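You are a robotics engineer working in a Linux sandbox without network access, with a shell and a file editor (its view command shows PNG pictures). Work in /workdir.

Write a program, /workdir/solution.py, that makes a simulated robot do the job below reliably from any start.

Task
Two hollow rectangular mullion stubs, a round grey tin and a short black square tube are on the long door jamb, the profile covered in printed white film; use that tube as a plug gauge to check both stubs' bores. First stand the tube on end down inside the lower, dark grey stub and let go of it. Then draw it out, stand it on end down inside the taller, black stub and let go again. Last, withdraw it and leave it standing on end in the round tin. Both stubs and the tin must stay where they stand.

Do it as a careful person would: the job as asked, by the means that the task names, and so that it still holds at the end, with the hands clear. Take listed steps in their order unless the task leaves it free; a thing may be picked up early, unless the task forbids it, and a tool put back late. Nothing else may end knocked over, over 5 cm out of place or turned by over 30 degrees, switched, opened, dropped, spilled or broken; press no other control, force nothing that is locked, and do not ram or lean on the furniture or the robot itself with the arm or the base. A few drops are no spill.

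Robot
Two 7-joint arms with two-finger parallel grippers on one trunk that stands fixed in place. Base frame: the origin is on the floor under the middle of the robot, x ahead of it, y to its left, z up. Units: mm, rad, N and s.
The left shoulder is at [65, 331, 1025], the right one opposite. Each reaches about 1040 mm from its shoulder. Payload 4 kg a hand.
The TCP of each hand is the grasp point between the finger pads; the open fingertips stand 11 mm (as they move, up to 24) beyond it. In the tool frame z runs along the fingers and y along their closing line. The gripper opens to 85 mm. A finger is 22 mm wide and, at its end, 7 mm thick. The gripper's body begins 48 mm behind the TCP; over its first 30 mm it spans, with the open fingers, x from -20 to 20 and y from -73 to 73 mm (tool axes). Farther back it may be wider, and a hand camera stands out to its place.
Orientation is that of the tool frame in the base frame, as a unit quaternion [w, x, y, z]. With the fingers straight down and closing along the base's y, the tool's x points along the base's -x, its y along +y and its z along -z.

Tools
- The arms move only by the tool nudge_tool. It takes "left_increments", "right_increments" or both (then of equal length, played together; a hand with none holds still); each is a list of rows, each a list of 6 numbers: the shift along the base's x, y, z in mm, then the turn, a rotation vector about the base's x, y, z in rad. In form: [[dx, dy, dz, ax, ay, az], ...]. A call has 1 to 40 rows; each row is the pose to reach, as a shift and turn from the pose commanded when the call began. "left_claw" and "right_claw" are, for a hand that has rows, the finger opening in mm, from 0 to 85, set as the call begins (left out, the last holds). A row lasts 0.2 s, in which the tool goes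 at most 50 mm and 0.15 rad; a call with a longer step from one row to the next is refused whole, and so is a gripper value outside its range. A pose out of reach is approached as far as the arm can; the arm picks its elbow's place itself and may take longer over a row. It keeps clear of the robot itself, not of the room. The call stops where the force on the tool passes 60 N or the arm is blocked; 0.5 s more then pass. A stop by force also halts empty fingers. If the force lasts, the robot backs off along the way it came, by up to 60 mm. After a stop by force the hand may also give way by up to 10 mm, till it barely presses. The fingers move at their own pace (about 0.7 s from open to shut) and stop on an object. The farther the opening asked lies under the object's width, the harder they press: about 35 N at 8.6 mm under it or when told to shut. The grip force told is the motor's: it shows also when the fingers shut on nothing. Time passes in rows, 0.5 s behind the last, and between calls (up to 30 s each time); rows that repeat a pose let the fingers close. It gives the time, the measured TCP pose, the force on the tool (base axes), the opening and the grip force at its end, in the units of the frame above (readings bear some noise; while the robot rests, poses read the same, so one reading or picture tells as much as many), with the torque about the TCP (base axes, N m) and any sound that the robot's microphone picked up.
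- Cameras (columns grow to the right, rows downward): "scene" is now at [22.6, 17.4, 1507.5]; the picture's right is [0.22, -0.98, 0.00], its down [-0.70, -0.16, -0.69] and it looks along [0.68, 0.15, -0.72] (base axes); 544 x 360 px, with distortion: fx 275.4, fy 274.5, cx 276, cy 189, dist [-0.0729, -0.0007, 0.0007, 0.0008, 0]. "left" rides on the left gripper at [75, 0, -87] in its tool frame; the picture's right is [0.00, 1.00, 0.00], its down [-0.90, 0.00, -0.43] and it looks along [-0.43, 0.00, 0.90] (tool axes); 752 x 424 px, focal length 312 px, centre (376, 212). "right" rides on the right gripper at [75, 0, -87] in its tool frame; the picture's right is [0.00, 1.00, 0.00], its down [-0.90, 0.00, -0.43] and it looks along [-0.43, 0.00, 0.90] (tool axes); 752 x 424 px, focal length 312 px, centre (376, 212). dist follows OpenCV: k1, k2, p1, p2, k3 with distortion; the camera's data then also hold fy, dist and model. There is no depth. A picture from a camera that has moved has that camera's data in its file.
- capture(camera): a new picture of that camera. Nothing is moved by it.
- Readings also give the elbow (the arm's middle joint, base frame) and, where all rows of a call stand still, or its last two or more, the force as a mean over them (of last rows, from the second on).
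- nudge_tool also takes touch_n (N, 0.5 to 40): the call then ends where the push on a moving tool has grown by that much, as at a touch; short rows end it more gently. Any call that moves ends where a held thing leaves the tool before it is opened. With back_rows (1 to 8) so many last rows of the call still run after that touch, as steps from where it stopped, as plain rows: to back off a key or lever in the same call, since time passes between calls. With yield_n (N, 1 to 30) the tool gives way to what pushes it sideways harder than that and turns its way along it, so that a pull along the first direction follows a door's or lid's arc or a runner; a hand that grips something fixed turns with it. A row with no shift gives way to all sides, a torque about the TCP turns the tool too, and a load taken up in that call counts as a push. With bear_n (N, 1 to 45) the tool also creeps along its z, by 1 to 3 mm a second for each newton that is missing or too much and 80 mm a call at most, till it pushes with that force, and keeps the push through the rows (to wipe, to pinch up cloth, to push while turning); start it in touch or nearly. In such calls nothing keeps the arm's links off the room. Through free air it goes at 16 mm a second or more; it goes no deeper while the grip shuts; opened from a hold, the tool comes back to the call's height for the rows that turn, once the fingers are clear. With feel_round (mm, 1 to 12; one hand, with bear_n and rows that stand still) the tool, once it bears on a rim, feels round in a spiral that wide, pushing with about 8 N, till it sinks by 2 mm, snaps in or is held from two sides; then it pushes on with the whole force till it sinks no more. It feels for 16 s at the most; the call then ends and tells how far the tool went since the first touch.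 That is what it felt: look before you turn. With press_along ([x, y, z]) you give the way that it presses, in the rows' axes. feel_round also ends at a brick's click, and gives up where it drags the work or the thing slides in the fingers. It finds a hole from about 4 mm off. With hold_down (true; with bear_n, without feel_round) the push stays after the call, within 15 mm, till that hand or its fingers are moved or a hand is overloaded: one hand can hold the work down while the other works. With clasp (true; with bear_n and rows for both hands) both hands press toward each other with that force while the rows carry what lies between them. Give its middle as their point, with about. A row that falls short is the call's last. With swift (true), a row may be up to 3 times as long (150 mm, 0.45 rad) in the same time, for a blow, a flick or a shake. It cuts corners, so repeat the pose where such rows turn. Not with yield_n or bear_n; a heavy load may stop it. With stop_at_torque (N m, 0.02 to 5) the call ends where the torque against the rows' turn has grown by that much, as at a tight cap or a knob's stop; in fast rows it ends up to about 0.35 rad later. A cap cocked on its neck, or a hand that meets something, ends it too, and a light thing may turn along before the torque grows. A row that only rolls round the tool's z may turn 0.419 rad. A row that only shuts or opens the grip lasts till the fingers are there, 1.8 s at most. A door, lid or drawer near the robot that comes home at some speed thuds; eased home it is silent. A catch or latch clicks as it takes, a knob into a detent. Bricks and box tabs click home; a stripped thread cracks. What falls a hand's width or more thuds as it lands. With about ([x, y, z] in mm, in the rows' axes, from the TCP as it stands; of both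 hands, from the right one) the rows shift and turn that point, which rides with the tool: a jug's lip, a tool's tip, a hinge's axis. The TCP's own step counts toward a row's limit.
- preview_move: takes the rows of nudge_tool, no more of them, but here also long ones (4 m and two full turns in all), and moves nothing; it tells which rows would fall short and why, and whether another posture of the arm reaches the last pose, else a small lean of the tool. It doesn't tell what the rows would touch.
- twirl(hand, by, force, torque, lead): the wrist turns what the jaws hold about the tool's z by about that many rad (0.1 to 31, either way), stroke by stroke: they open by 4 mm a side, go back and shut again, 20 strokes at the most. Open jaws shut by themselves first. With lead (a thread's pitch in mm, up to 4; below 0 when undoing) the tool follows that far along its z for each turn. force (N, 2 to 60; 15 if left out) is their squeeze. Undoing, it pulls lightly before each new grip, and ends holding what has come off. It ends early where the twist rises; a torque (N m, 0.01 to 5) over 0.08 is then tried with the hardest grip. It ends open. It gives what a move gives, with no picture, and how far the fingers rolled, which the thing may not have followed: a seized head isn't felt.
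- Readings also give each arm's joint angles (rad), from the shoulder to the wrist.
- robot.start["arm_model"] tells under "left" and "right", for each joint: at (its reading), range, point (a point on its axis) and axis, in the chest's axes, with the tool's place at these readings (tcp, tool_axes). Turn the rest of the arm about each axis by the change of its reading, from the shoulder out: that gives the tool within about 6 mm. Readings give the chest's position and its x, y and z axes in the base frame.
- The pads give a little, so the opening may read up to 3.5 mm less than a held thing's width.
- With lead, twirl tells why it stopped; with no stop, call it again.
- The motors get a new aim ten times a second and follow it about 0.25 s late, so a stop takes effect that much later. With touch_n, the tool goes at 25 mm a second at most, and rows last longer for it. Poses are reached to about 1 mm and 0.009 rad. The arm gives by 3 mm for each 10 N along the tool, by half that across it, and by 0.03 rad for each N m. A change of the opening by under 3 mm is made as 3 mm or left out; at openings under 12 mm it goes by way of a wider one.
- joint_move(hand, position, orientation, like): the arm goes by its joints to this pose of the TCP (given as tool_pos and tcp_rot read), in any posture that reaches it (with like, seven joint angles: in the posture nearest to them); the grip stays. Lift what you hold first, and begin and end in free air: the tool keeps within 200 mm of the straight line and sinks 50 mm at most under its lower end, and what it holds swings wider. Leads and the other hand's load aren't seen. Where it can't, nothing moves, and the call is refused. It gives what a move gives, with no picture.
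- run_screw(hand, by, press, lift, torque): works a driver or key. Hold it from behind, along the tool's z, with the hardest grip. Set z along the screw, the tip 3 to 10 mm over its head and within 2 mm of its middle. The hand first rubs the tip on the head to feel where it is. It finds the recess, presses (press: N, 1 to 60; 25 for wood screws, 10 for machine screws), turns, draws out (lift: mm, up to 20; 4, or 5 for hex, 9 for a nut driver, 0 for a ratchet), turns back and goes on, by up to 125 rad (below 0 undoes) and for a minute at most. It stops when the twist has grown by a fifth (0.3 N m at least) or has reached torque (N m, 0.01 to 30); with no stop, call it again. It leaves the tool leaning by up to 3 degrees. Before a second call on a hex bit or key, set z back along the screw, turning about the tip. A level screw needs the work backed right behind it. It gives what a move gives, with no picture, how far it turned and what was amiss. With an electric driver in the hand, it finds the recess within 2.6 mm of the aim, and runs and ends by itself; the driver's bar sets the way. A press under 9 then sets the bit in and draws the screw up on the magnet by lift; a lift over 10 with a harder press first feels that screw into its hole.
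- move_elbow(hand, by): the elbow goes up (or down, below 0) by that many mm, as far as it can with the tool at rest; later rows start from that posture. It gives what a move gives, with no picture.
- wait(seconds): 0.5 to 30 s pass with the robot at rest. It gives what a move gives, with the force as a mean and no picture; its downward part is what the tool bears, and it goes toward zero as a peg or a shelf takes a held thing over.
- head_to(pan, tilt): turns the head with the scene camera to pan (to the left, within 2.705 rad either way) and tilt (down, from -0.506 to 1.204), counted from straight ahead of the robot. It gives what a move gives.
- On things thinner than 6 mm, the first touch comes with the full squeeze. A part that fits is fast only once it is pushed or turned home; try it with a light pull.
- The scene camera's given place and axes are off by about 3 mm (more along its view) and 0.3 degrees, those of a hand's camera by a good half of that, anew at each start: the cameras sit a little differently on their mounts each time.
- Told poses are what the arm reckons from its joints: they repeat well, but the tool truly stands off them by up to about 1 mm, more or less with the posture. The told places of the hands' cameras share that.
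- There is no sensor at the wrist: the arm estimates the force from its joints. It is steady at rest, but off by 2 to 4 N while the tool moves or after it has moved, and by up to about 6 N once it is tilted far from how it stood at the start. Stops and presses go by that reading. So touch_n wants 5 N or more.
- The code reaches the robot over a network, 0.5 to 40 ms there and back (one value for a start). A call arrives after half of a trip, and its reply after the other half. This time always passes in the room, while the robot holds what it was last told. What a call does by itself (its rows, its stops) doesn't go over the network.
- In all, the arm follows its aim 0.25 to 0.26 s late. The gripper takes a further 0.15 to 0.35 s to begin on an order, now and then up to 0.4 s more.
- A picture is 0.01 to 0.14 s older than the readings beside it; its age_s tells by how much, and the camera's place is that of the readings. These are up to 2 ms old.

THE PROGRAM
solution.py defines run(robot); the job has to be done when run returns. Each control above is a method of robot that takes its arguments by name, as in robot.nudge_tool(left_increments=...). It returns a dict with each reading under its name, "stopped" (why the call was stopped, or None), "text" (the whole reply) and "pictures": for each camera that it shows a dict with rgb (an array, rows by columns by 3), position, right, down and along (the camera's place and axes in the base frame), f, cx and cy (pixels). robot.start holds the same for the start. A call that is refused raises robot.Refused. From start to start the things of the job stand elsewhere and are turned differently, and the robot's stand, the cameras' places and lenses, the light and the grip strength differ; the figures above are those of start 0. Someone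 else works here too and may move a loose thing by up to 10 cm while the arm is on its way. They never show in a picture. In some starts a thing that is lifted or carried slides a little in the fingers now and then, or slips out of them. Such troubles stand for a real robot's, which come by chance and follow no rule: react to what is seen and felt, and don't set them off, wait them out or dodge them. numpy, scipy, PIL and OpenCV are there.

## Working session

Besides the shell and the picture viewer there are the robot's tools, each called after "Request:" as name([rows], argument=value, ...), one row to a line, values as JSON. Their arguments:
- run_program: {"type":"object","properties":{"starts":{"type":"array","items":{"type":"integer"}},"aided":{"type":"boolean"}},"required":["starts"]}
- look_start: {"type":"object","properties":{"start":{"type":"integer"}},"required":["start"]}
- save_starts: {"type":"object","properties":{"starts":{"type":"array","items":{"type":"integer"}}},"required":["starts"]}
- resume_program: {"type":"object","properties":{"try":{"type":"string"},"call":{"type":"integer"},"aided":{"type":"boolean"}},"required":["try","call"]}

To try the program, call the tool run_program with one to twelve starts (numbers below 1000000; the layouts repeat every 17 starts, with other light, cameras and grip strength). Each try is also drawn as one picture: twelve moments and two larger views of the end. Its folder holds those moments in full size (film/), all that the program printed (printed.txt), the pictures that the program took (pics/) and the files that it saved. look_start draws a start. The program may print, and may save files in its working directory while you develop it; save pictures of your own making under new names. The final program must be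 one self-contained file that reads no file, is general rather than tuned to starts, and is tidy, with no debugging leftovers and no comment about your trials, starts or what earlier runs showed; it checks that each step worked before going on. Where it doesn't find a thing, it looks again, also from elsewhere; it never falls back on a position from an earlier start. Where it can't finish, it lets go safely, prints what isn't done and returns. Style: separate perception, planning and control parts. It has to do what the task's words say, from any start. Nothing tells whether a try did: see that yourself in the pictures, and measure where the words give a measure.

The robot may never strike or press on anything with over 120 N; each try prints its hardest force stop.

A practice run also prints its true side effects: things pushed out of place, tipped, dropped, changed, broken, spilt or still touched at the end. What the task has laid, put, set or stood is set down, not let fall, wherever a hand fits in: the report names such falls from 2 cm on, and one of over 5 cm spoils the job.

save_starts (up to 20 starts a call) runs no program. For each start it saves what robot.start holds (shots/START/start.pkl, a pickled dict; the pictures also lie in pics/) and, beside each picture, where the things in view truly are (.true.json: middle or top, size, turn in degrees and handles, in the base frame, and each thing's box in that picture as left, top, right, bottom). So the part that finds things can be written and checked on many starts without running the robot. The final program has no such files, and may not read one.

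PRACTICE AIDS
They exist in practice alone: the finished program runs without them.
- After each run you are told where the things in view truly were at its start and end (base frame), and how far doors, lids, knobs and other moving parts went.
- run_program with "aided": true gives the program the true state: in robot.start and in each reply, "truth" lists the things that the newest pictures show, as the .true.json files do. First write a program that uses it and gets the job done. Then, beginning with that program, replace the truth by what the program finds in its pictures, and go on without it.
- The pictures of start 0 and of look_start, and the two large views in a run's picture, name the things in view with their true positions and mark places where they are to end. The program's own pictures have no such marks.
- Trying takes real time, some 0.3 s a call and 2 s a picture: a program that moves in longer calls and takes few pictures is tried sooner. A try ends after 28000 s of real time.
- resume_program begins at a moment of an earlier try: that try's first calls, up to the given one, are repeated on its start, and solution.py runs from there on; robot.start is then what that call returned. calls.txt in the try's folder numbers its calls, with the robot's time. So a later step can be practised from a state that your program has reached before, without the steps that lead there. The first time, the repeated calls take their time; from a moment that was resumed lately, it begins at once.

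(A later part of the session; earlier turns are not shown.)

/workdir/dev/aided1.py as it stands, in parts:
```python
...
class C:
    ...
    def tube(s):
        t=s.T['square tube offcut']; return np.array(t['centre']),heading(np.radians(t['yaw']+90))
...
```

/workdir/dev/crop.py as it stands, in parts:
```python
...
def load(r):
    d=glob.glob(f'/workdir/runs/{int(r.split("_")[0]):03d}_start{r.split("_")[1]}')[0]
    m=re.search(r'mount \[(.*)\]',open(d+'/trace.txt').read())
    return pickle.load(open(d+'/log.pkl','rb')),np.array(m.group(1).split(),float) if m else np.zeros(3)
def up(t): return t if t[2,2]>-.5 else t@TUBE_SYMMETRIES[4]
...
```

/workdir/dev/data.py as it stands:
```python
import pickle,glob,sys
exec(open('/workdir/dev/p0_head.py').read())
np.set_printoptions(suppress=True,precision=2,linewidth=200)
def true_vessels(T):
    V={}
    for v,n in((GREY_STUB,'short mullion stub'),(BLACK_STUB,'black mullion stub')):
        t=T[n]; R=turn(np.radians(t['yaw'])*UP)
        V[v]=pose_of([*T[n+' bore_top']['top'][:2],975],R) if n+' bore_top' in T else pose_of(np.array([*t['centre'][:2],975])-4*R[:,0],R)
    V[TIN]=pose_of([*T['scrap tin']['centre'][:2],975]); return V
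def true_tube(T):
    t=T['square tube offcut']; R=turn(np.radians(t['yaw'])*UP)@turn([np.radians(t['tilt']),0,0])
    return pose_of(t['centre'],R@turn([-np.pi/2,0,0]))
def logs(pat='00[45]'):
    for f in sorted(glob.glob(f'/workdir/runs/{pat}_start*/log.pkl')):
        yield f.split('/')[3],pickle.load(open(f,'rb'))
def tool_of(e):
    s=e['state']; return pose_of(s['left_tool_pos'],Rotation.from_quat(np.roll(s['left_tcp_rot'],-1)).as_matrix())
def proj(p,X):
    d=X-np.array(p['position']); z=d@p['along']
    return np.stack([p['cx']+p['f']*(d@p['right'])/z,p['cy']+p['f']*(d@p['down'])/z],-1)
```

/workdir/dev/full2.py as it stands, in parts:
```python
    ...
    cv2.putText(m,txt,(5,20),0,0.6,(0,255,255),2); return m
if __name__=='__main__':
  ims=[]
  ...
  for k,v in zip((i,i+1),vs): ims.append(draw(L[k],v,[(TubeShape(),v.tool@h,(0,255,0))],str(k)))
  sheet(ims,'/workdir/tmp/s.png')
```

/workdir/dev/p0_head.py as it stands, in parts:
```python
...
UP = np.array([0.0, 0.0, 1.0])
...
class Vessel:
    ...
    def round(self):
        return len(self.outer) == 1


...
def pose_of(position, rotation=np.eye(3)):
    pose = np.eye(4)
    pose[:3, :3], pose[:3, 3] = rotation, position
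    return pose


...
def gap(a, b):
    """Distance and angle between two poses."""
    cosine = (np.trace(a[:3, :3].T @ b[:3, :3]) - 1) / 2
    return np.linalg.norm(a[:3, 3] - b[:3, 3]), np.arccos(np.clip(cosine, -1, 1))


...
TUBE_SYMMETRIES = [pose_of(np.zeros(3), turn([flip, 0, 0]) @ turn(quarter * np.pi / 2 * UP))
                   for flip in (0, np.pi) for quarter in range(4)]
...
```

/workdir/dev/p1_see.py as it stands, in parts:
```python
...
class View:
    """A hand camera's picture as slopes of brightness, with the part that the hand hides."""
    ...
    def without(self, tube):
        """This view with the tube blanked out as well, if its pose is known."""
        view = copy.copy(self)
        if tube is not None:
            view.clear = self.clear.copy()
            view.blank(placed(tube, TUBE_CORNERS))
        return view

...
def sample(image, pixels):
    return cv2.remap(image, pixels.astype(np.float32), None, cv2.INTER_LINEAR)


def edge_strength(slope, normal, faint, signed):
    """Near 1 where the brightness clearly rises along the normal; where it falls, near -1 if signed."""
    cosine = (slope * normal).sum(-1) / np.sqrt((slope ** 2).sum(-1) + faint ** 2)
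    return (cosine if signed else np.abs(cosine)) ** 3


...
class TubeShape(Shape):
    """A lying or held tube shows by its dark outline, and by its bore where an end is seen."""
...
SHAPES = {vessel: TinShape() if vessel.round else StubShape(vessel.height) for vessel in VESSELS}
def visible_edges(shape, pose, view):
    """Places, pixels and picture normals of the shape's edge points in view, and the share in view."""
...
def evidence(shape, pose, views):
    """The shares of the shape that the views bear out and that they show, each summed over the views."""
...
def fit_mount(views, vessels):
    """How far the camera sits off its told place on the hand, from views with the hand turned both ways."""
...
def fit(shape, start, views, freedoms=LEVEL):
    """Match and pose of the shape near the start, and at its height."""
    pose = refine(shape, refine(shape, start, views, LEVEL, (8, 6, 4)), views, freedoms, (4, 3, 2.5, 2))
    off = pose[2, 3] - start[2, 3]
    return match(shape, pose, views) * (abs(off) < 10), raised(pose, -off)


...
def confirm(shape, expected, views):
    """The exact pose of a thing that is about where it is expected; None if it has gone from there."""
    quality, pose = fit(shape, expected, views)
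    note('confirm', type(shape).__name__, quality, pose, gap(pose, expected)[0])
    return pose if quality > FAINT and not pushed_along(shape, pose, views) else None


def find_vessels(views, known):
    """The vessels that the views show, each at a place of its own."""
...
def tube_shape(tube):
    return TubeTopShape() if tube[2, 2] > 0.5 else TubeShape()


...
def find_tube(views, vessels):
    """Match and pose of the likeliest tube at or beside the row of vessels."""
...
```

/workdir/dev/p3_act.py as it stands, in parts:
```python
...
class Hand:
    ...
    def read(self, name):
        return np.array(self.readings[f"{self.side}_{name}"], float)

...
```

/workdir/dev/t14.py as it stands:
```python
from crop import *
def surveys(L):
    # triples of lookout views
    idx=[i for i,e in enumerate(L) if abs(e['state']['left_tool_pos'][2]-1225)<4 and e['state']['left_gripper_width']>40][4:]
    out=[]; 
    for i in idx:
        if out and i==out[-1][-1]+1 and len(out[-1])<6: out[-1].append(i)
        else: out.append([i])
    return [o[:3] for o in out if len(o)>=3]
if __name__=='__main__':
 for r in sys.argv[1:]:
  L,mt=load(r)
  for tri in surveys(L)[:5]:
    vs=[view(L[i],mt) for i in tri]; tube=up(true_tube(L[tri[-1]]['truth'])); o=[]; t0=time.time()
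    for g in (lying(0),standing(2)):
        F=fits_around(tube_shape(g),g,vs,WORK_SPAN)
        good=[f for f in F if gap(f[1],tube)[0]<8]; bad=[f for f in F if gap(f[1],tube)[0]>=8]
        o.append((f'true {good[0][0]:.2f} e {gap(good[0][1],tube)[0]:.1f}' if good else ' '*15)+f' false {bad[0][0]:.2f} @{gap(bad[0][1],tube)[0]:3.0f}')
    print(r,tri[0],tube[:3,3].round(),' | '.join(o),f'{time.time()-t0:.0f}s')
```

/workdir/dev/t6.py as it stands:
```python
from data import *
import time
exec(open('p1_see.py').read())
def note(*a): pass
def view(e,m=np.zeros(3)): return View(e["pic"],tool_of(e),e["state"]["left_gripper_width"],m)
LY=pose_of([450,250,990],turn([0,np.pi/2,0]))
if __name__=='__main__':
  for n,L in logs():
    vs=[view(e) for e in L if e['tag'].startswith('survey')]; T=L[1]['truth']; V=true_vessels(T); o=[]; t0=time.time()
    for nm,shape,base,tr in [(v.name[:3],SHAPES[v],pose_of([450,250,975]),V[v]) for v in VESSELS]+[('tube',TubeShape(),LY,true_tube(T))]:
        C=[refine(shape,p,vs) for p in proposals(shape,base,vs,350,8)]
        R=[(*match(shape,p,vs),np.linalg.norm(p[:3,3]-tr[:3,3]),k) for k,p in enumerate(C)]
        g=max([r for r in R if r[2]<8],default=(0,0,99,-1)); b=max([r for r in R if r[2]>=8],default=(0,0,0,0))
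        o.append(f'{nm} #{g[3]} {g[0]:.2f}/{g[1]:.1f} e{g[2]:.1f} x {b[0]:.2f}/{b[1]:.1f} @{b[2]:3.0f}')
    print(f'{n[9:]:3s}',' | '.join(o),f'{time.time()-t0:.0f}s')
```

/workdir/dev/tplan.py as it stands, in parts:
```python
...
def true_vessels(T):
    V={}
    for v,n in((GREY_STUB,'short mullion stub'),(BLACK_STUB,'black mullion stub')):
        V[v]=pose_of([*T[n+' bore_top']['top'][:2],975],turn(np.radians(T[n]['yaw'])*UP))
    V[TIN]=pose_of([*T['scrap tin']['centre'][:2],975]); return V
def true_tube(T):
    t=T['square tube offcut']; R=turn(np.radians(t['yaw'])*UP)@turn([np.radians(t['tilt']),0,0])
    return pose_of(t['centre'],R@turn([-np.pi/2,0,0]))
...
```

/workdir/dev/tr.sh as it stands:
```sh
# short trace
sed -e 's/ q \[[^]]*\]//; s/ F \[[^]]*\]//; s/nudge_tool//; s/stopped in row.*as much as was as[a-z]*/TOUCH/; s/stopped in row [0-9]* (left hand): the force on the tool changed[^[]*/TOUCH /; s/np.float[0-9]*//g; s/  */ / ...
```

Request:
run_program(starts=[1028,1029,1030,1031,1032,1033,1034,1035,1036,1037,1038,1039])

```text
start 1028: the program ran to its end; ended at 178 s after 91 calls; force stops 0; side effects: none; picture: runs/012_start1028/film.png
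truly, at the start (base frame, mm): square tube offcut middle [544.0, 332.0, 990.0], turned 45.0 degrees; short mullion stub bore top [322.0, 112.0, 975.0], turned -44.0 degrees; black mullion stub bore top [446.0, 226.0, 975.0], turned -156.0 degrees; scrap tin top [620.0, 421.0, 979.0], turned -78.0 degrees; short mullion stub middle [325.0, 109.0, 997.0], turned -44.0 degrees; black mullion stub middle [443.0, 225.0, 1007.0], turned -156.0 degrees; jamb end channel middle [231.0, 16.0, 959.0], slid to 7.0 (shut 0.0, open 20.0); white wedge middle [665.0, 99.0, 935.0], turned -45.0 degrees; scrap tin middle [620.0, 421.0, 1005.0], turned -78.0 degrees; black head profile middle [331.0, 794.0, 952.0], turned -45.0 degrees; short black offcut middle [535.0, -203.0, 812.0], turned 61.0 degrees; teal tapping block middle [569.0, -193.0, 813.0], turned -25.0 degrees
truly, at the end (base frame, mm): square tube offcut middle [622.0, 420.0, 1054.0], turned -135.0 degrees; short mullion stub bore top [322.0, 112.0, 975.0], turned -44.0 degrees; black mullion stub bore top [446.0, 226.0, 975.0], turned -156.0 degrees; scrap tin top [620.0, 421.0, 979.0], turned -78.0 degrees; black mullion stub middle [443.0, 225.0, 1007.0], turned -156.0 degrees; jamb end channel middle [231.0, 16.0, 959.0], slid to 7.0 (shut 0.0, open 20.0); scrap tin middle [620.0, 421.0, 1005.0], turned -78.0 degrees; short mullion stub middle [325.0, 109.0, 997.0], turned -44.0 degrees; black head profile middle [331.0, 794.0, 952.0], turned -45.0 degrees; long grey offcut middle [443.0, -336.0, 805.0], turned -35.0 degrees; driver bit middle [502.0, -243.0, 810.0], turned 49.0 degrees; driver bit middle [510.0, -250.0, 810.0], turned 49.0 degrees
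truly, parts that move: jamb end channel slides from 0 (shut) to 20 (open) mm: 7 at the start, 7 to 7 on the way, 7 at the end
Both bores are checked and the tube stands in the tin.

start 1029: the program ran to its end; ended at 172 s after 92 calls; force stops 0; side effects: none; picture: runs/012_start1029/film.png
truly, at the start (base frame, mm): square tube offcut middle [544.0, 403.0, 990.0], turned 45.0 degrees; short mullion stub bore top [322.0, 182.0, 975.0], turned -44.0 degrees; black mullion stub bore top [456.0, 339.0, 975.0], turned 11.0 degrees; scrap tin top [646.0, 464.0, 979.0], turned -22.0 degrees; black mullion stub middle [460.0, 340.0, 1007.0], turned 11.0 degrees; short mullion stub middle [325.0, 180.0, 997.0], turned -44.0 degrees; jamb end channel middle [231.0, 86.0, 959.0], slid to 7.0 (shut 0.0, open 20.0); scrap tin middle [646.0, 464.0, 1005.0], turned -22.0 degrees; front jamb screw middle [707.0, 566.0, 964.0], turned -45.0 degrees; white wedge middle [665.0, 170.0, 935.0], turned -45.0 degrees; black head profile middle [331.0, 864.0, 952.0], turned -45.0 degrees
truly, at the end (base frame, mm): square tube offcut middle [647.0, 464.0, 1054.0], turned -136.0 degrees; short mullion stub bore top [322.0, 182.0, 975.0], turned -44.0 degrees; scrap tin top [646.0, 464.0, 979.0], turned -22.0 degrees; black mullion stub middle [460.0, 340.0, 1007.0], turned 11.0 degrees; short mullion stub middle [325.0, 180.0, 997.0], turned -44.0 degrees; scrap tin middle [646.0, 464.0, 1005.0], turned -22.0 degrees; long grey offcut middle [443.0, -265.0, 805.0], turned -35.0 degrees; jamb end channel middle [231.0, 86.0, 959.0], slid to 7.0 (shut 0.0, open 20.0); long thin white offcut middle [450.0, -314.0, 802.0], turned -30.0 degrees; steel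 air screwdriver middle [507.0, -339.0, 834.0], turned -27.0 degrees
truly, parts that move: jamb end channel slides from 0 (shut) to 20 (open) mm: 7 at the start, 7 to 7 on the way, 7 at the end
Both bores are checked and the tube stands in the tin.

start 1030: the program ran to its end; ended at 181 s after 91 calls; force stops 0; side effects: none; picture: runs/012_start1030/film.png
truly, at the start (base frame, mm): square tube offcut middle [544.0, 365.0, 990.0], turned -53.0 degrees; short mullion stub bore top [322.0, 112.0, 975.0], turned -44.0 degrees; black mullion stub bore top [422.0, 205.0, 975.0], turned -170.0 degrees; scrap tin top [641.0, 460.0, 979.0], turned -43.0 degrees; short mullion stub middle [325.0, 109.0, 997.0], turned -44.0 degrees; black mullion stub middle [418.0, 204.0, 1007.0], turned -170.0 degrees; jamb end channel middle [231.0, 16.0, 959.0], slid to 7.0 (shut 0.0, open 20.0); white wedge middle [665.0, 99.0, 935.0], turned -45.0 degrees; scrap tin middle [641.0, 460.0, 1005.0], turned -43.0 degrees; short black offcut middle [535.0, -203.0, 812.0], turned 61.0 degrees; teal tapping block middle [569.0, -193.0, 813.0], turned -25.0 degrees
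truly, at the end (base frame, mm): square tube offcut middle [640.0, 458.0, 1054.0], turned 45.0 degrees; short mullion stub bore top [322.0, 112.0, 975.0], turned -44.0 degrees; black mullion stub bore top [422.0, 205.0, 975.0], turned -170.0 degrees; scrap tin top [641.0, 460.0, 979.0], turned -43.0 degrees; black mullion stub middle [418.0, 204.0, 1007.0], turned -170.0 degrees; jamb end channel middle [231.0, 16.0, 959.0], slid to 7.0 (shut 0.0, open 20.0); scrap tin middle [641.0, 460.0, 1005.0], turned -43.0 degrees; short mullion stub middle [325.0, 109.0, 997.0], turned -44.0 degrees; black head profile middle [331.0, 794.0, 952.0], turned -45.0 degrees; long grey offcut middle [443.0, -336.0, 805.0], turned -35.0 degrees; driver bit middle [502.0, -243.0, 810.0], turned 49.0 degrees; driver bit middle [510.0, -250.0, 810.0], turned 49.0 degrees
truly, parts that move: jamb end channel slides from 0 (shut) to 20 (open) mm: 7 at the start, 7 to 7 on the way, 7 at the end
Both bores are checked and the tube stands in the tin.

start 1031: the program ran to its end; ended at 232 s after 117 calls; force stops 0; side effects: none; picture: runs/012_start1031/film.png
truly, at the start (base frame, mm): square tube offcut middle [568.0, 332.0, 990.0], turned 42.0 degrees; short mullion stub bore top [322.0, 112.0, 975.0], turned -44.0 degrees; black mullion stub bore top [456.0, 244.0, 975.0], turned 48.0 degrees; scrap tin top [614.0, 417.0, 979.0], turned -155.0 degrees; short mullion stub middle [325.0, 109.0, 997.0], turned -44.0 degrees; black mullion stub middle [459.0, 247.0, 1007.0], turned 48.0 degrees; scrap tin middle [614.0, 417.0, 1005.0], turned -155.0 degrees; jamb end channel middle [231.0, 16.0, 959.0], slid to 7.0 (shut 0.0, open 20.0); white wedge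 middle [665.0, 99.0, 935.0], turned -45.0 degrees; front jamb screw middle [707.0, 495.0, 964.0], turned -45.0 degrees; short black offcut middle [535.0, -203.0, 812.0], turned 61.0 degrees; teal tapping block middle [569.0, -193.0, 813.0], turned -25.0 degrees
truly, at the end (base frame, mm): square tube offcut middle [614.0, 417.0, 1054.0], turned -135.0 degrees; short mullion stub bore top [322.0, 112.0, 975.0], turned -44.0 degrees; black mullion stub bore top [456.0, 244.0, 975.0], turned 48.0 degrees; scrap tin top [614.0, 417.0, 979.0], turned -155.0 degrees; black mullion stub middle [459.0, 247.0, 1007.0], turned 48.0 degrees; jamb end channel middle [231.0, 16.0, 959.0], slid to 7.0 (shut 0.0, open 20.0); scrap tin middle [614.0, 417.0, 1005.0], turned -155.0 degrees; short mullion stub middle [325.0, 109.0, 997.0], turned -44.0 degrees; black head profile middle [331.0, 794.0, 952.0], turned -45.0 degrees; long grey offcut middle [443.0, -336.0, 805.0], turned -35.0 degrees; driver bit middle [502.0, -243.0, 810.0], turned 49.0 degrees; driver bit middle [510.0, -250.0, 810.0], turned 49.0 degrees
truly, parts that move: jamb end channel slides from 0 (shut) to 20 (open) mm: 7 at the start, 7 to 7 on the way, 7 at the end
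Both bores are checked and the tube stands in the tin.

start 1032: the program ran to its end; ended at 166 s after 91 calls; force stops 0; side effects: none; picture: runs/012_start1032/film.png
truly, at the start (base frame, mm): square tube offcut middle [472.0, 238.0, 990.0], turned 44.0 degrees; short mullion stub bore top [252.0, 41.0, 975.0], turned -44.0 degrees; black mullion stub bore top [336.0, 133.0, 975.0], turned 42.0 degrees; scrap tin top [558.0, 381.0, 979.0], turned -112.0 degrees; black mullion stub middle [339.0, 135.0, 1007.0], turned 42.0 degrees; short mullion stub middle [255.0, 38.0, 997.0], turned -44.0 degrees; scrap tin middle [558.0, 381.0, 1005.0], turned -112.0 degrees; jamb end channel middle [160.0, -55.0, 959.0], slid to 7.0 (shut 0.0, open 20.0); white wedge middle [594.0, 29.0, 935.0], turned -45.0 degrees; front jamb screw middle [636.0, 425.0, 964.0], turned -45.0 degrees; black head profile middle [260.0, 723.0, 952.0], turned -45.0 degrees
truly, at the end (base frame, mm): square tube offcut middle [560.0, 379.0, 1054.0], turned 135.0 degrees; short mullion stub bore top [252.0, 41.0, 975.0], turned -44.0 degrees; black mullion stub bore top [336.0, 133.0, 975.0], turned 42.0 degrees; scrap tin top [558.0, 381.0, 979.0], turned -112.0 degrees; scrap tin middle [558.0, 381.0, 1005.0], turned -112.0 degrees; short mullion stub middle [255.0, 38.0, 997.0], turned -44.0 degrees; jamb end channel middle [160.0, -55.0, 959.0], slid to 7.0 (shut 0.0, open 20.0); black head profile middle [260.0, 723.0, 952.0], turned -45.0 degrees; black mullion stub middle [339.0, 135.0, 1007.0], turned 42.0 degrees; driver bit middle [431.0, -314.0, 810.0], turned 49.0 degrees; short black offcut middle [464.0, -274.0, 812.0], turned 61.0 degrees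; driver bit middle [439.0, -321.0, 810.0], turned 49.0 degrees; small bit box middle [435.0, -318.0, 807.0], turned -41.0 degrees; tall white offcut middle [481.0, -324.0, 815.0], turned -26.0 degrees; teal tapping block middle [499.0, -264.0, 813.0], turned -25.0 degrees; long grey offcut middle [372.0, -407.0, 805.0], turned -35.0 degrees
truly, parts that move: jamb end channel slides from 0 (shut) to 20 (open) mm: 7 at the start, 7 to 7 on the way, 7 at the end
Both bores are checked and the tube stands in the tin.

start 1033: the program ran to its end; ended at 230 s after 117 calls; force stops 0; side effects: none; picture: runs/012_start1033/film.png
truly, at the start (base frame, mm): square tube offcut middle [533.0, 321.0, 990.0], turned -152.0 degrees; short mullion stub bore top [322.0, 112.0, 975.0], turned -44.0 degrees; black mullion stub bore top [417.0, 195.0, 975.0], turned -153.0 degrees; scrap tin top [586.0, 412.0, 979.0], turned 54.0 degrees; black mullion stub middle [414.0, 193.0, 1007.0], turned -153.0 degrees; short mullion stub middle [325.0, 109.0, 997.0], turned -44.0 degrees; scrap tin middle [586.0, 412.0, 1005.0], turned 54.0 degrees; jamb end channel middle [231.0, 16.0, 959.0], slid to 7.0 (shut 0.0, open 20.0); white wedge middle [665.0, 99.0, 935.0], turned -45.0 degrees; front jamb screw middle [707.0, 495.0, 964.0], turned -45.0 degrees; black head profile middle [331.0, 794.0, 952.0], turned -45.0 degrees; short black offcut middle [535.0, -203.0, 812.0], turned 61.0 degrees; teal tapping block middle [569.0, -193.0, 813.0], turned -25.0 degrees; door jamb profile middle [789.0, 577.0, 952.0], turned -45.0 degrees
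truly, at the end (base frame, mm): square tube offcut middle [586.0, 412.0, 1054.0], turned 45.0 degrees; short mullion stub bore top [322.0, 112.0, 975.0], turned -44.0 degrees; black mullion stub bore top [417.0, 195.0, 975.0], turned -153.0 degrees; scrap tin top [586.0, 412.0, 979.0], turned 54.0 degrees; scrap tin middle [586.0, 412.0, 1005.0], turned 54.0 degrees; black mullion stub middle [414.0, 193.0, 1007.0], turned -153.0 degrees; jamb end channel middle [231.0, 16.0, 959.0], slid to 7.0 (shut 0.0, open 20.0); short mullion stub middle [325.0, 109.0, 997.0], turned -44.0 degrees; black head profile middle [331.0, 794.0, 952.0], turned -45.0 degrees; long grey offcut middle [443.0, -336.0, 805.0], turned -35.0 degrees; driver bit middle [502.0, -243.0, 810.0], turned 49.0 degrees; driver bit middle [510.0, -250.0, 810.0], turned 49.0 degrees
truly, parts that move: jamb end channel slides from 0 (shut) to 20 (open) mm: 7 at the start, 7 to 7 on the way, 7 at the end
Both bores are checked and the tube stands in the tin.

start 1034: the program ran to its end; ended at 216 s after 116 calls; force stops 0; side effects: none; picture: runs/012_start1034/film.png
truly, at the start (base frame, mm): square tube offcut middle [505.0, 332.0, 990.0], turned -43.0 degrees; short mullion stub bore top [322.0, 112.0, 975.0], turned -44.0 degrees; black mullion stub bore top [421.0, 215.0, 975.0], turned -45.0 degrees; scrap tin top [623.0, 451.0, 979.0], turned -127.0 degrees; short mullion stub middle [325.0, 109.0, 997.0], turned -44.0 degrees; black mullion stub middle [424.0, 212.0, 1007.0], turned -45.0 degrees; jamb end channel middle [231.0, 16.0, 959.0], slid to 7.0 (shut 0.0, open 20.0); white wedge middle [665.0, 99.0, 935.0], turned -45.0 degrees; scrap tin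 middle [623.0, 451.0, 1005.0], turned -127.0 degrees; black head profile middle [330.0, 794.0, 952.0], turned -45.0 degrees
truly, at the end (base frame, mm): square tube offcut middle [624.0, 450.0, 1054.0], turned 46.0 degrees; short mullion stub bore top [322.0, 112.0, 975.0], turned -44.0 degrees; black mullion stub bore top [421.0, 215.0, 975.0], turned -45.0 degrees; scrap tin top [623.0, 451.0, 979.0], turned -127.0 degrees; black mullion stub middle [424.0, 212.0, 1007.0], turned -45.0 degrees; jamb end channel middle [231.0, 16.0, 959.0], slid to 7.0 (shut 0.0, open 20.0); scrap tin middle [623.0, 451.0, 1005.0], turned -127.0 degrees; short mullion stub middle [325.0, 109.0, 997.0], turned -44.0 degrees; black head profile middle [330.0, 794.0, 952.0], turned -45.0 degrees; long grey offcut middle [443.0, -336.0, 805.0], turned -35.0 degrees; driver bit middle [502.0, -243.0, 810.0], turned 49.0 degrees; driver bit middle [510.0, -250.0, 810.0], turned 49.0 degrees
truly, parts that move: jamb end channel slides from 0 (shut) to 20 (open) mm: 7 at the start, 7 to 7 on the way, 7 at the end
Both bores are checked and the tube stands in the tin.

start 1035: the program ran to its end; ended at 174 s after 92 calls; force stops 0; side effects: none; picture: runs/012_start1035/film.png
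truly, at the start (base frame, mm): square tube offcut middle [508.0, 336.0, 990.0], turned 90.0 degrees; short mullion stub bore top [287.0, 147.0, 975.0], turned -44.0 degrees; black mullion stub bore top [356.0, 236.0, 975.0], turned -56.0 degrees; scrap tin top [595.0, 480.0, 979.0], turned 97.0 degrees; short mullion stub middle [290.0, 144.0, 997.0], turned -44.0 degrees; black mullion stub middle [359.0, 233.0, 1007.0], turned -56.0 degrees; white wedge middle [629.0, 134.0, 935.0], turned -45.0 degrees; jamb end channel middle [196.0, 51.0, 959.0], slid to 7.0 (shut 0.0, open 20.0); scrap tin middle [595.0, 480.0, 1005.0], turned 97.0 degrees; teal tapping block middle [534.0, -158.0, 813.0], turned -25.0 degrees; short black offcut middle [500.0, -168.0, 812.0], turned 61.0 degrees; black head profile middle [295.0, 829.0, 952.0], turned -45.0 degrees; driver bit middle [466.0, -208.0, 810.0], turned 49.0 degrees; tall white offcut middle [516.0, -218.0, 815.0], turned -26.0 degrees; driver bit middle [474.0, -215.0, 810.0], turned 49.0 degrees
truly, at the end (base frame, mm): square tube offcut middle [597.0, 481.0, 1054.0], turned -135.0 degrees; short mullion stub bore top [287.0, 147.0, 975.0], turned -44.0 degrees; black mullion stub bore top [356.0, 236.0, 975.0], turned -56.0 degrees; scrap tin top [595.0, 480.0, 979.0], turned 97.0 degrees; black mullion stub middle [359.0, 233.0, 1007.0], turned -56.0 degrees; scrap tin middle [595.0, 480.0, 1005.0], turned 97.0 degrees; short mullion stub middle [290.0, 144.0, 997.0], turned -44.0 degrees; jamb end channel middle [196.0, 51.0, 959.0], slid to 7.0 (shut 0.0, open 20.0); long grey offcut middle [407.0, -301.0, 805.0], turned -35.0 degrees; driver bit middle [466.0, -208.0, 810.0], turned 49.0 degrees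; driver bit middle [474.0, -215.0, 810.0], turned 49.0 degrees; long thin white offcut middle [414.0, -349.0, 802.0], turned -30.0 degrees; steel air screwdriver middle [472.0, -374.0, 834.0], turned -27.0 degrees; steel air screwdriver trigger middle [496.0, -334.0, 820.0], slid to -0.0 (shut 0.0, open 6.0); small bit box middle [471.0, -212.0, 807.0], turned -41.0 degrees; black head profile middle [295.0, 829.0, 952.0], turned -45.0 degrees
truly, parts that move: jamb end channel slides from 0 (shut) to 20 (open) mm: 7 at the start, 7 to 7 on the way, 7 at the end; steel air screwdriver trigger slides from 0 (shut) to 6 (open) mm: -0 at the start, -0 to -0 on the way, -0 at the end; steel air screwdriver direction switch slides from 0 (shut) to 12 (open) mm: 0 at the start, 0 to 0 on the way, 0 at the end
Both bores are checked and the tube stands in the tin.

start 1036: the program ran to its end; ended at 227 s after 116 calls; force stops 0; side effects: none; picture: runs/012_start1036/film.png
truly, at the start (base frame, mm): square tube offcut middle [441.0, 284.0, 990.0], turned -28.0 degrees; short mullion stub bore top [252.0, 41.0, 975.0], turned -44.0 degrees; black mullion stub bore top [376.0, 137.0, 975.0], turned -150.0 degrees; scrap tin top [579.0, 390.0, 979.0], turned -131.0 degrees; black mullion stub middle [373.0, 135.0, 1007.0], turned -150.0 degrees; short mullion stub middle [255.0, 38.0, 997.0], turned -44.0 degrees; white wedge middle [594.0, 28.0, 935.0], turned -45.0 degrees; scrap tin middle [579.0, 390.0, 1005.0], turned -131.0 degrees; jamb end channel middle [160.0, -55.0, 959.0], slid to 7.0 (shut 0.0, open 20.0); sponge middle [841.0, 50.0, 946.0]
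truly, at the end (base frame, mm): square tube offcut middle [580.0, 388.0, 1054.0], turned 135.0 degrees; short mullion stub bore top [252.0, 41.0, 975.0], turned -44.0 degrees; black mullion stub bore top [376.0, 137.0, 975.0], turned -150.0 degrees; scrap tin top [579.0, 390.0, 979.0], turned -131.0 degrees; short mullion stub middle [255.0, 38.0, 997.0], turned -44.0 degrees; jamb end channel middle [160.0, -55.0, 959.0], slid to 7.0 (shut 0.0, open 20.0); black head profile middle [260.0, 723.0, 952.0], turned -45.0 degrees; scrap tin middle [579.0, 390.0, 1005.0], turned -131.0 degrees; black mullion stub middle [373.0, 135.0, 1007.0], turned -150.0 degrees; driver bit middle [431.0, -314.0, 810.0], turned 49.0 degrees; short black offcut middle [464.0, -274.0, 812.0], turned 61.0 degrees; driver bit middle [439.0, -321.0, 810.0], turned 49.0 degrees; small bit box middle [435.0, -318.0, 807.0], turned -41.0 degrees; tall white offcut middle [480.0, -324.0, 815.0], turned -26.0 degrees; teal tapping block middle [499.0, -264.0, 813.0], turned -25.0 degrees; long grey offcut middle [372.0, -407.0, 805.0], turned -35.0 degrees
truly, parts that move: jamb end channel slides from 0 (shut) to 20 (open) mm: 7 at the start, 7 to 7 on the way, 7 at the end
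Both bores are checked and the tube stands in the tin.

start 1037: the program ran to its end; ended at 170 s after 92 calls; force stops 0; side effects: none; picture: runs/012_start1037/film.png
truly, at the start (base frame, mm): square tube offcut middle [443.0, 326.0, 990.0], turned 41.0 degrees; short mullion stub bore top [252.0, 112.0, 975.0], turned -44.0 degrees; black mullion stub bore top [364.0, 230.0, 975.0], turned 167.0 degrees; scrap tin top [546.0, 387.0, 979.0], turned 136.0 degrees; short mullion stub middle [255.0, 109.0, 997.0], turned -44.0 degrees; black mullion stub middle [361.0, 231.0, 1007.0], turned 167.0 degrees; scrap tin middle [546.0, 387.0, 1005.0], turned 136.0 degrees; jamb end channel middle [160.0, 16.0, 959.0], slid to 7.0 (shut 0.0, open 20.0); white wedge middle [594.0, 99.0, 935.0], turned -45.0 degrees; front jamb screw middle [636.0, 495.0, 964.0], turned -45.0 degrees; black head profile middle [260.0, 794.0, 952.0], turned -45.0 degrees; short black offcut middle [464.0, -203.0, 812.0], turned 61.0 degrees
truly, at the end (base frame, mm): square tube offcut middle [545.0, 386.0, 1054.0], turned -180.0 degrees; short mullion stub bore top [252.0, 112.0, 975.0], turned -44.0 degrees; black mullion stub bore top [364.0, 230.0, 975.0], turned 167.0 degrees; scrap tin top [546.0, 387.0, 979.0], turned 136.0 degrees; black mullion stub middle [361.0, 231.0, 1007.0], turned 167.0 degrees; scrap tin middle [546.0, 387.0, 1005.0], turned 136.0 degrees; jamb end channel middle [160.0, 16.0, 959.0], slid to 7.0 (shut 0.0, open 20.0); black head profile middle [260.0, 794.0, 952.0], turned -45.0 degrees; driver bit middle [431.0, -243.0, 810.0], turned 49.0 degrees; short mullion stub middle [255.0, 109.0, 997.0], turned -44.0 degrees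; driver bit middle [439.0, -250.0, 810.0], turned 49.0 degrees; long grey offcut middle [372.0, -336.0, 805.0], turned -35.0 degrees; small bit box middle [435.0, -247.0, 807.0], turned -41.0 degrees; tall white offcut middle [481.0, -253.0, 815.0], turned -26.0 degrees; short black offcut middle [464.0, -203.0, 812.0], turned 61.0 degrees; steel air screwdriver middle [437.0, -410.0, 834.0], turned -27.0 degrees
truly, parts that move: jamb end channel slides from 0 (shut) to 20 (open) mm: 7 at the start, 7 to 7 on the way, 7 at the end; steel air screwdriver trigger slides from 0 (shut) to 6 (open) mm: -0 at the start, -0 to -0 on the way, -0 at the end
Both bores are checked and the tube stands in the tin.

start 1038: the program ran to its end; ended at 208 s after 105 calls; force stops 0; side effects: none; picture: runs/012_start1038/film.png
truly, at the start (base frame, mm): square tube offcut middle [439.0, 313.0, 990.0], turned -169.0 degrees; short mullion stub bore top [252.0, 112.0, 975.0], turned -44.0 degrees; black mullion stub bore top [337.0, 184.0, 975.0], turned -100.0 degrees; scrap tin top [546.0, 399.0, 979.0], turned 60.0 degrees; black mullion stub middle [336.0, 180.0, 1007.0], turned -100.0 degrees; short mullion stub middle [255.0, 109.0, 997.0], turned -44.0 degrees; scrap tin middle [546.0, 399.0, 1005.0], turned 60.0 degrees; jamb end channel middle [160.0, 16.0, 959.0], slid to 7.0 (shut 0.0, open 20.0); white wedge middle [594.0, 99.0, 935.0], turned -45.0 degrees; front jamb screw middle [636.0, 495.0, 964.0], turned -45.0 degrees; black head profile middle [260.0, 794.0, 952.0], turned -45.0 degrees
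truly, at the end (base frame, mm): square tube offcut middle [548.0, 398.0, 1054.0], turned -90.0 degrees; short mullion stub bore top [252.0, 112.0, 975.0], turned -44.0 degrees; black mullion stub bore top [337.0, 184.0, 975.0], turned -100.0 degrees; scrap tin top [546.0, 399.0, 979.0], turned 60.0 degrees; scrap tin middle [546.0, 399.0, 1005.0], turned 60.0 degrees; black mullion stub middle [336.0, 180.0, 1007.0], turned -100.0 degrees; jamb end channel middle [160.0, 16.0, 959.0], slid to 7.0 (shut 0.0, open 20.0); black head profile middle [260.0, 794.0, 952.0], turned -45.0 degrees; short mullion stub middle [255.0, 109.0, 997.0], turned -44.0 degrees; driver bit middle [431.0, -243.0, 810.0], turned 49.0 degrees; driver bit middle [439.0, -250.0, 810.0], turned 49.0 degrees; long grey offcut middle [372.0, -336.0, 805.0], turned -35.0 degrees; small bit box middle [435.0, -247.0, 807.0], turned -41.0 degrees; tall white offcut middle [480.0, -253.0, 815.0], turned -26.0 degrees; short black offcut middle [464.0, -203.0, 812.0], turned 61.0 degrees; steel air screwdriver middle [436.0, -410.0, 834.0], turned -27.0 degrees
truly, parts that move: jamb end channel slides from 0 (shut) to 20 (open) mm: 7 at the start, 7 to 7 on the way, 7 at the end; steel air screwdriver trigger slides from 0 (shut) to 6 (open) mm: -0 at the start, -0 to -0 on the way, -0 at the end; steel air screwdriver direction switch slides from 0 (shut) to 12 (open) mm: 0 at the start, 0 to 0 on the way, 0 at the end
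Setback: the tube isn't where it was.
Both bores are checked and the tube stands in the tin.

start 1039: the program ran to its end; ended at 170 s after 92 calls; force stops 0; side effects: none; picture: runs/012_start1039/film.png
truly, at the start (base frame, mm): square tube offcut middle [509.0, 368.0, 990.0], turned 45.0 degrees; short mullion stub bore top [287.0, 147.0, 975.0], turned -44.0 degrees; black mullion stub bore top [358.0, 226.0, 975.0], turned 117.0 degrees; scrap tin top [582.0, 424.0, 979.0], turned -51.0 degrees; short mullion stub middle [290.0, 144.0, 997.0], turned -44.0 degrees; black mullion stub middle [356.0, 230.0, 1007.0], turned 117.0 degrees; jamb end channel middle [196.0, 51.0, 959.0], slid to 7.0 (shut 0.0, open 20.0); scrap tin middle [582.0, 424.0, 1005.0], turned -51.0 degrees; white wedge middle [629.0, 134.0, 935.0], turned -45.0 degrees; short black offcut middle [500.0, -168.0, 812.0], turned 61.0 degrees; black head profile middle [295.0, 829.0, 952.0], turned -45.0 degrees; teal tapping block middle [534.0, -158.0, 813.0], turned -25.0 degrees
truly, at the end (base frame, mm): square tube offcut middle [583.0, 424.0, 1054.0], turned -135.0 degrees; short mullion stub bore top [287.0, 147.0, 975.0], turned -44.0 degrees; black mullion stub bore top [358.0, 226.0, 975.0], turned 117.0 degrees; scrap tin top [582.0, 424.0, 979.0], turned -50.0 degrees; black mullion stub middle [356.0, 230.0, 1007.0], turned 117.0 degrees; scrap tin middle [582.0, 424.0, 1005.0], turned -50.0 degrees; short mullion stub middle [290.0, 144.0, 997.0], turned -44.0 degrees; jamb end channel middle [196.0, 51.0, 959.0], slid to 7.0 (shut 0.0, open 20.0); long grey offcut middle [407.0, -301.0, 805.0], turned -35.0 degrees; driver bit middle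 [466.0, -208.0, 810.0], turned 49.0 degrees; driver bit middle [474.0, -215.0, 810.0], turned 49.0 degrees; long thin white offcut middle [414.0, -349.0, 802.0], turned -30.0 degrees; steel air screwdriver middle [472.0, -374.0, 834.0], turned -27.0 degrees; steel air screwdriver trigger middle [496.0, -334.0, 820.0], slid to -0.0 (shut 0.0, open 6.0); black head profile middle [295.0, 829.0, 952.0], turned -45.0 degrees; small bit box middle [471.0, -212.0, 807.0], turned -41.0 degrees
truly, parts that move: jamb end channel slides from 0 (shut) to 20 (open) mm: 7 at the start, 7 to 7 on the way, 7 at the end; steel air screwdriver trigger slides from 0 (shut) to 6 (open) mm: -0 at the start, -0 to -0 on the way, -0 at the end
Both bores are checked and the tube stands in the tin.
```

```bash
cd /workdir/runs/012_start1038; ls . pics film | head -90 | tr '\n' ' '; echo; cut -c1-150 calls.txt | sed -n 1,45p; cat pics/$(ls pics | grep json | sed -n 10p) | head -c 700
```

```text
.: calls.txt film film.png pics printed.txt solution.py  film: 00_0s.png 01_17s.png 02_37s.png 03_51s.png 04_70s.png 05_90s.png 06_116s.png 07_134s.png 08_150s.png 09_168s.png 10_191s.png 11_208s.png  pics: 000_left.json 000_left.png 000_right.json 000_right.png 000_scene.json 000_scene.png 005_left.json 005_left.png 008_left.json 008_left.png 010_left.json 010_left.png 012_left.json 012_left.png 015_left.json 015_left.png 017_left.json 017_left.png 019_left.json 019_left.png 025_left.json 025_left.png 030_left.json 030_left.png 032_left.json 032_left.png 034_left.json 034_left.png 040_left.json 040_left.png 050_left.json 050_left.png 053_left.json 053_left.png 063_left.json 063_left.png 065_left.json 065_left.png 067_left.json 067_left.png 072_left.json 072_left.png 079_left.json 079_left.png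 083_left.json 083_left.png 092_left.json 092_left.png 095_left.json 095_left.png 097_left.json 097_left.png 102_left.json 102_left.png 109_left.json 109_left.png 112_left.json 112_left.png 121_left.json 121_left.png 123_left.json 123_left.png 125_left.json 125_left.png 
1 2.9 s nudge_tool
2 3.9 s nudge_tool
3 6.6 s joint_move
4 6.6 s capture
5 17.1 s joint_move
6 17.1 s capture
7 18.8 s nudge_tool
8 18.8 s capture
9 21.2 s nudge_tool
10 21.2 s capture
11 25.7 s joint_move
12 25.7 s capture
13 27.4 s nudge_tool
14 27.4 s capture
15 29.0 s nudge_tool
16 29.0 s capture
17 37.3 s nudge_tool
18 40.8 s joint_move
19 43.1 s nudge_tool
20 43.1 s capture
21 44.1 s nudge_tool
22 45.8 s nudge_tool
23 51.4 s joint_move
24 51.4 s capture
25 53.0 s nudge_tool
26 53.0 s capture
27 55.5 s nudge_tool
28 55.6 s capture
29 63.3 s nudge_tool
30 70.0 s joint_move
31 72.2 s nudge_tool
32 72.2 s capture
33 73.1 s nudge_tool
34 78.1 s nudge_tool
35 79.9 s nudge_tool
36 81.9 s nudge_tool
37 90.4 s nudge_tool
38 96.4 s nudge_tool
39 96.4 s capture
40 97.1 s nudge_tool
41 99.1 s nudge_tool
42 99.1 s capture
43 100.1 s nudge_tool
44 101.2 s nudge_tool
45 105.5 s nudge_tool
{"position": [337.4, 115.3, 1322.0], "right": [-0.7002, -0.7084, -0.0884], "down": [-0.699, 0.6552, 0.2867], "along": [-0.1453, 0.2625, -0.9539], "f": 312.3, "cx": 376.0, "cy": 212.0, "age_s": 0.03}
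```

```bash
cd /workdir/dev; cat > t24.py <<'E'
import sys,json,glob,os,numpy as np,cv2
sys.path.insert(0,'/workdir')
exec(open('/workdir/dev/p0_head.py').read()); exec(open('/workdir/dev/p1_see.py').read())
np.set_printoptions(suppress=True,precision=2,linewidth=200)
VERB=[True]
def note(*a):
    if VERB[0]: print(*[f"{x[:3,3].round(1)} z{x[:3,2]}" if isinstance(x,np.ndarray) and x.shape==(4,4) else (f'{x:.2f}' if isinstance(x,(float,np.floating)) else x) for x in a])
CAM=np.array([[0,1,0],[-.90,0,-.43],[-.43,0,.90]]); u,_,vt=np.linalg.svd(CAM); CAM=u@vt
def pic(f):
    j=json.load(open(f[:-4]+'.json')); j={k:np.array(v) if isinstance(v,list) else v for k,v in j.items()}; j['rgb']=cv2.imread(f)[...,::-1].copy()
    R=np.array([j['right'],j['down'],j['along']]).T@CAM
    return j,pose_of(j['position']-R@[75,0,-87],R)
def vw(f,w,m=np.zeros(3)):
    j,t=pic(f); return View(j,t,w,m)
def files(d): return sorted(glob.glob(f'/workdir/runs/{d}/pics/*_left.png'))[1:]
if __name__=='__main__':
    F=files(sys.argv[1]); v=[vw(f,85) for f in F[:4]]; m=fit_mount(v,find_vessels(v,{}))
    v=[vw(f,85,m) for f in F[4:7]]; V=find_vessels(v,{}); q,tube=find_tube(v,V)
    h=vw(F[7],58,m); print(h.tool[:3,3])
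    ims=[]
    for s in TUBE_SYMMETRIES[:1]: print(confirm(TubeShape(),tube@s,[h]) is not None)
    q,p=fit(TubeShape(),tube,[h]); R=[fit(TubeShape(),p@pose_of(by*UP),[h])[1] for by in range(-96,97,8)]
    r=max(R,key=lambda r:evidence(TubeShape(),r,[h])[0])
    for x in (tube,p,r):
        print(x[:3,3],evidence(TubeShape(),x,[h]))
        im=cv2.resize(cv2.imread(F[7]),None,fx=1.5,fy=1.5); _,px,nr,_=visible_edges(TubeShape(),x,h)
        st=edge_strength(sample(h.slope,px[:,None]+np.array([-.5,.5])[:,None]*nr[:,None]),nr[:,None],.08,True).max(1)
        for a,s in zip(px,st): cv2.circle(im,tuple(np.rint(a*1.5).astype(int)),2,(0,255,0) if s>.4 else (0,0,255),-1)
        ims.append(im[:,330:800])
    cv2.imwrite('/workdir/tmp/s.png',np.hstack(ims))
E
python t24.py 012_start1038; sh tr.sh 009_start1021 | grep -E 'confirm' | head -3
```

```text
vessel tin 0.61 [549.1 399.2 975. ] z[0. 0. 1.] [np.float64(0.38)]
vessel black stub 0.47 [337.9 183.7 975. ] z[0. 0. 1.] [np.float64(0.23)]
vessel grey stub 0.44 [254.2 111.8 975. ] z[0. 0. 1.] [np.float64(0.31)]
mount [-1.08  1.33  0.43]
vessel tin 0.69 [547.2 398.8 975. ] z[0. 0. 1.] [np.float64(0.36)]
vessel black stub 0.63 [336.  183.5 975. ] z[0. 0. 1.] [np.float64(0.32)]
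vessel grey stub 0.55 [252.  111.2 975. ] z[0. 0. 1.] [np.float64(0.27)]
tube standing_fits 0.28 [ 234.4  115.4 1050. ] z[0. 0. 1.] [np.float64(0.2)]
tube lying_fits 0.76 [439.  313.8 990. ] z[-0.19  0.98  0.  ] [np.float64(0.4)]
[ 430.18  362.89 1088.09]
confirm TubeShape 0.41 [438.8 315.4 990. ] z[-0.19  0.98  0.  ] 1.59
rival -0.01
True
[438.97 313.79 990.  ] (np.float64(0.2863197494600182), np.float64(0.6))
[438.82 315.37 990.  ] (np.float64(0.28880285743161416), np.float64(0.6))
[436.98 324.59 990.  ] (np.float64(0.3824246140128731), np.float64(0.8))
confirm TubeShape 0.44 [438.9 315. 990. ] yaw -108 z [-0.2 0.98 0. ] 2.36 0.56
confirm TubeShape 0.72 [438.7 311.3 990. ] yaw -50 z [ 0.19 -0.98 -0. ] 1.97 0.36
confirm StubShape 0.55 [251.4 111. 975. ] yaw -44 z [0. 0. 1.] 0.71 0.38
```

View /workdir/tmp/s.png

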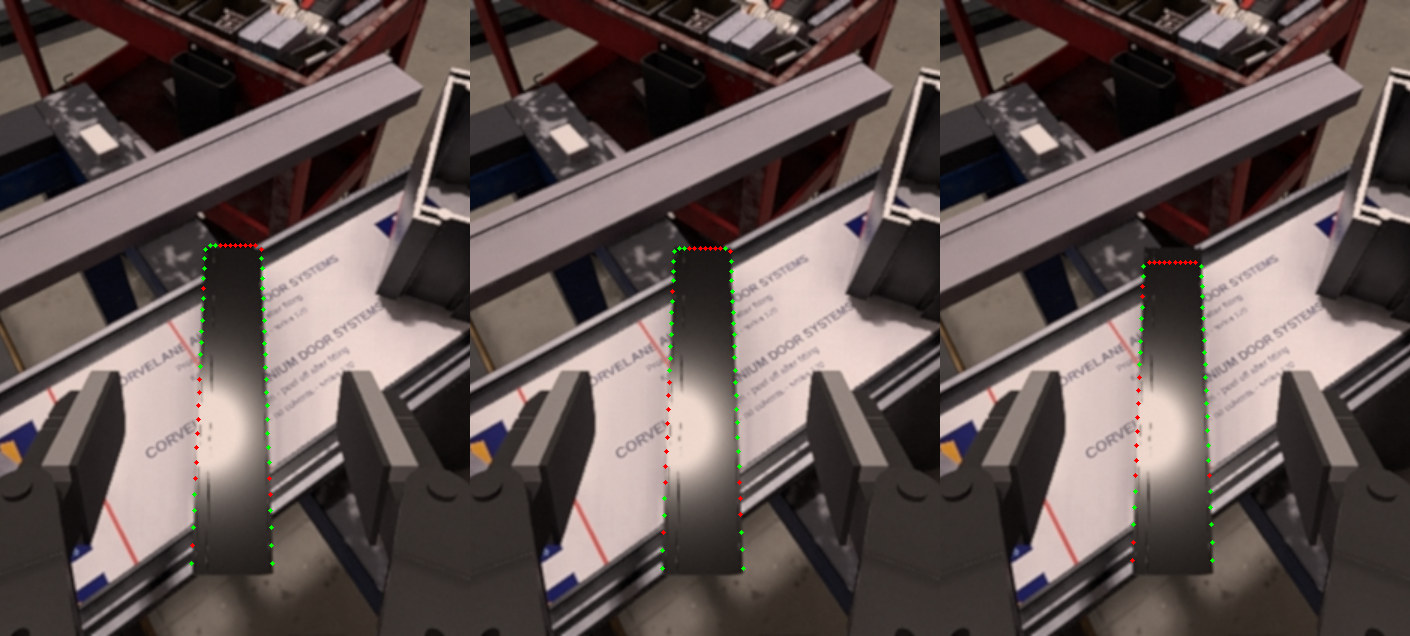

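```bash
cd /workdir/dev; cat > t25.py <<'E'
from t14 import *
import t6, t24
t24.VERB[0]=False
rng=np.random.default_rng(0); R={}
def count(sh,p,vs):
    n=0
    for v in vs:
        _,px,nr,share=visible_edges(sh,p,v)
        if share: n+=edge_strength(sample(v.slope,px[:,None]+np.array([-.5,.5])[:,None]*nr[:,None]),nr[:,None],sh.faint,sh.signed).max(1).sum()
    return n/len(vs)
def margins(sh,exp,vs):
    q,p=fit(sh,exp,vs)
    F=[fit(sh,p@pose_of(by*sh.lengthwise),vs)[1] for by in range(-96,97,8)]
    F=[f for f in F if gap(f,p)[0]>15]
    c=count(sh,p,vs)
    return q, max(count(sh,f,vs) for f in F)/max(c,1), max(evidence(sh,f,vs)[0] for f in F)/len(vs)-evidence(sh,p,vs)[0]/len(vs)
def add(sh,p,vs):
    n=type(sh).__name__
    for k in range(2): R.setdefault((n,'true'),[]).append(margins(sh,p@pose_of(rng.normal(size=3)*1.2*(np.abs(p[2,:3])<.5)),vs))
    for s in (-1,1): R.setdefault((n,'along'),[]).append(margins(sh,p@pose_of(s*rng.uniform(20,90)*sh.lengthwise),vs))
for r in sys.argv[1:]:
  L,mt=load(r); TV=true_vessels(L[6]['truth'])
  for i,e in enumerate(L):
    tube=up(true_tube(e['truth'])); w=e['state']['left_gripper_width']; z=e['state']['left_tool_pos'][2]
    if w>40 and 1060<z<1180 and abs(tube[2,2])<.5: add(tube_shape(tube),tube,[view(e,mt)])
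    elif w<40 and i+1<len(L) and L[i+1]['state']['left_gripper_width']<40 and abs(tube[2,2])>.9:
        t2=true_tube(L[i+1]['truth']); v=min(TV,key=lambda v:gap(TV[v],t2)[0])
        if not v.round: add(SHAPES[v],TV[v],[view(x,mt).without(true_tube(x['truth'])) for x in L[i:i+2]])
for d in sorted(glob.glob('/workdir/runs/012_*'))+['/workdir/runs/009_start1021']:
    F=t24.files(os.path.basename(d)); v=[t24.vw(f,85) for f in F[:4]]; m=t24.fit_mount(v,t24.find_vessels(v,{}))
    v=[t24.vw(f,85,m) for f in F[4:7]]; q,tube=t24.find_tube(v,t24.find_vessels(v,{})); add(TubeShape(),tube,[t24.vw(F[7],58,m)])
    print(d[-4:],np.round(R['TubeShape','true'][-2:],2).tolist())
for k,v in sorted(R.items()):
    v=np.array(v); print(k,len(v))
    if k[1]=='true': print('  count ratio',np.sort(v[:,1])[-6:].round(2),'share',np.sort(v[:,2])[-6:].round(2),'q',np.sort(v[:,0])[:3].round(2))
    else: print('  ',{m:round(np.mean((v[:,0]<.25)|(v[:,1]>m)),2) for m in (1.05,1.1,1.15,1.2,1.3)},'share',round(np.mean((v[:,0]<.25)|(v[:,2]>.08)),2))
E
sed -i '1a import os' t25.py; time python t25.py $(ls ../runs | grep -E '^0(07|08|10|11)_start' | sed -E 's/^0*([0-9]+)_start/\1_/') | sed 's/np.float64//g'
```

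```text
1028 [[0.54, 0.92, -0.04], [0.54, 0.92, -0.04]]
1029 [[0.57, 0.76, -0.26], [0.57, 0.76, -0.26]]
1030 [[0.73, 0.75, -0.16], [0.73, 0.75, -0.16]]
1031 [[0.59, 0.89, -0.06], [0.59, 0.89, -0.06]]
1032 [[0.33, 1.14, 0.04], [0.48, 0.9, -0.09]]
1033 [[0.59, 0.78, -0.14], [0.59, 0.79, -0.14]]
1034 [[0.7, 0.79, -0.3], [0.7, 0.79, -0.31]]
1035 [[0.61, 0.66, -0.23], [0.62, 0.66, -0.23]]
1036 [[0.63, 0.81, -0.25], [0.63, 0.81, -0.25]]
1037 [[0.47, 1.09, -0.02], [0.46, 1.13, -0.01]]
1038 [[0.41, 1.02, 0.08], [0.41, 1.02, 0.07]]
1039 [[0.56, 0.91, -0.05], [0.56, 0.91, -0.05]]
1021 [[0.42, 1.08, 0.08], [0.43, 1.05, 0.07]]
('StubShape', 'along') 88
   {1.05: (1.0), 1.1: (1.0), 1.15: (1.0), 1.2: (1.0), 1.3: (1.0)} share 0.98
('StubShape', 'true') 88
  count ratio [0.75 0.75 0.75 0.75 0.79 0.8 ] share [-0.08 -0.08 -0.08 -0.08 -0.08 -0.08] q [0.43 0.43 0.45]
('TubeShape', 'along') 106
   {1.05: (0.98), 1.1: (0.98), 1.15: (0.96), 1.2: (0.96), 1.3: (0.91)} share 0.97
('TubeShape', 'true') 106
  count ratio [1.11 1.11 1.13 1.13 1.13 1.14] share [0.03 0.04 0.07 0.07 0.08 0.08] q [0.33 0.35 0.41]
real	2m55.840s
user	2m49.845s
sys	0m8.389s
```

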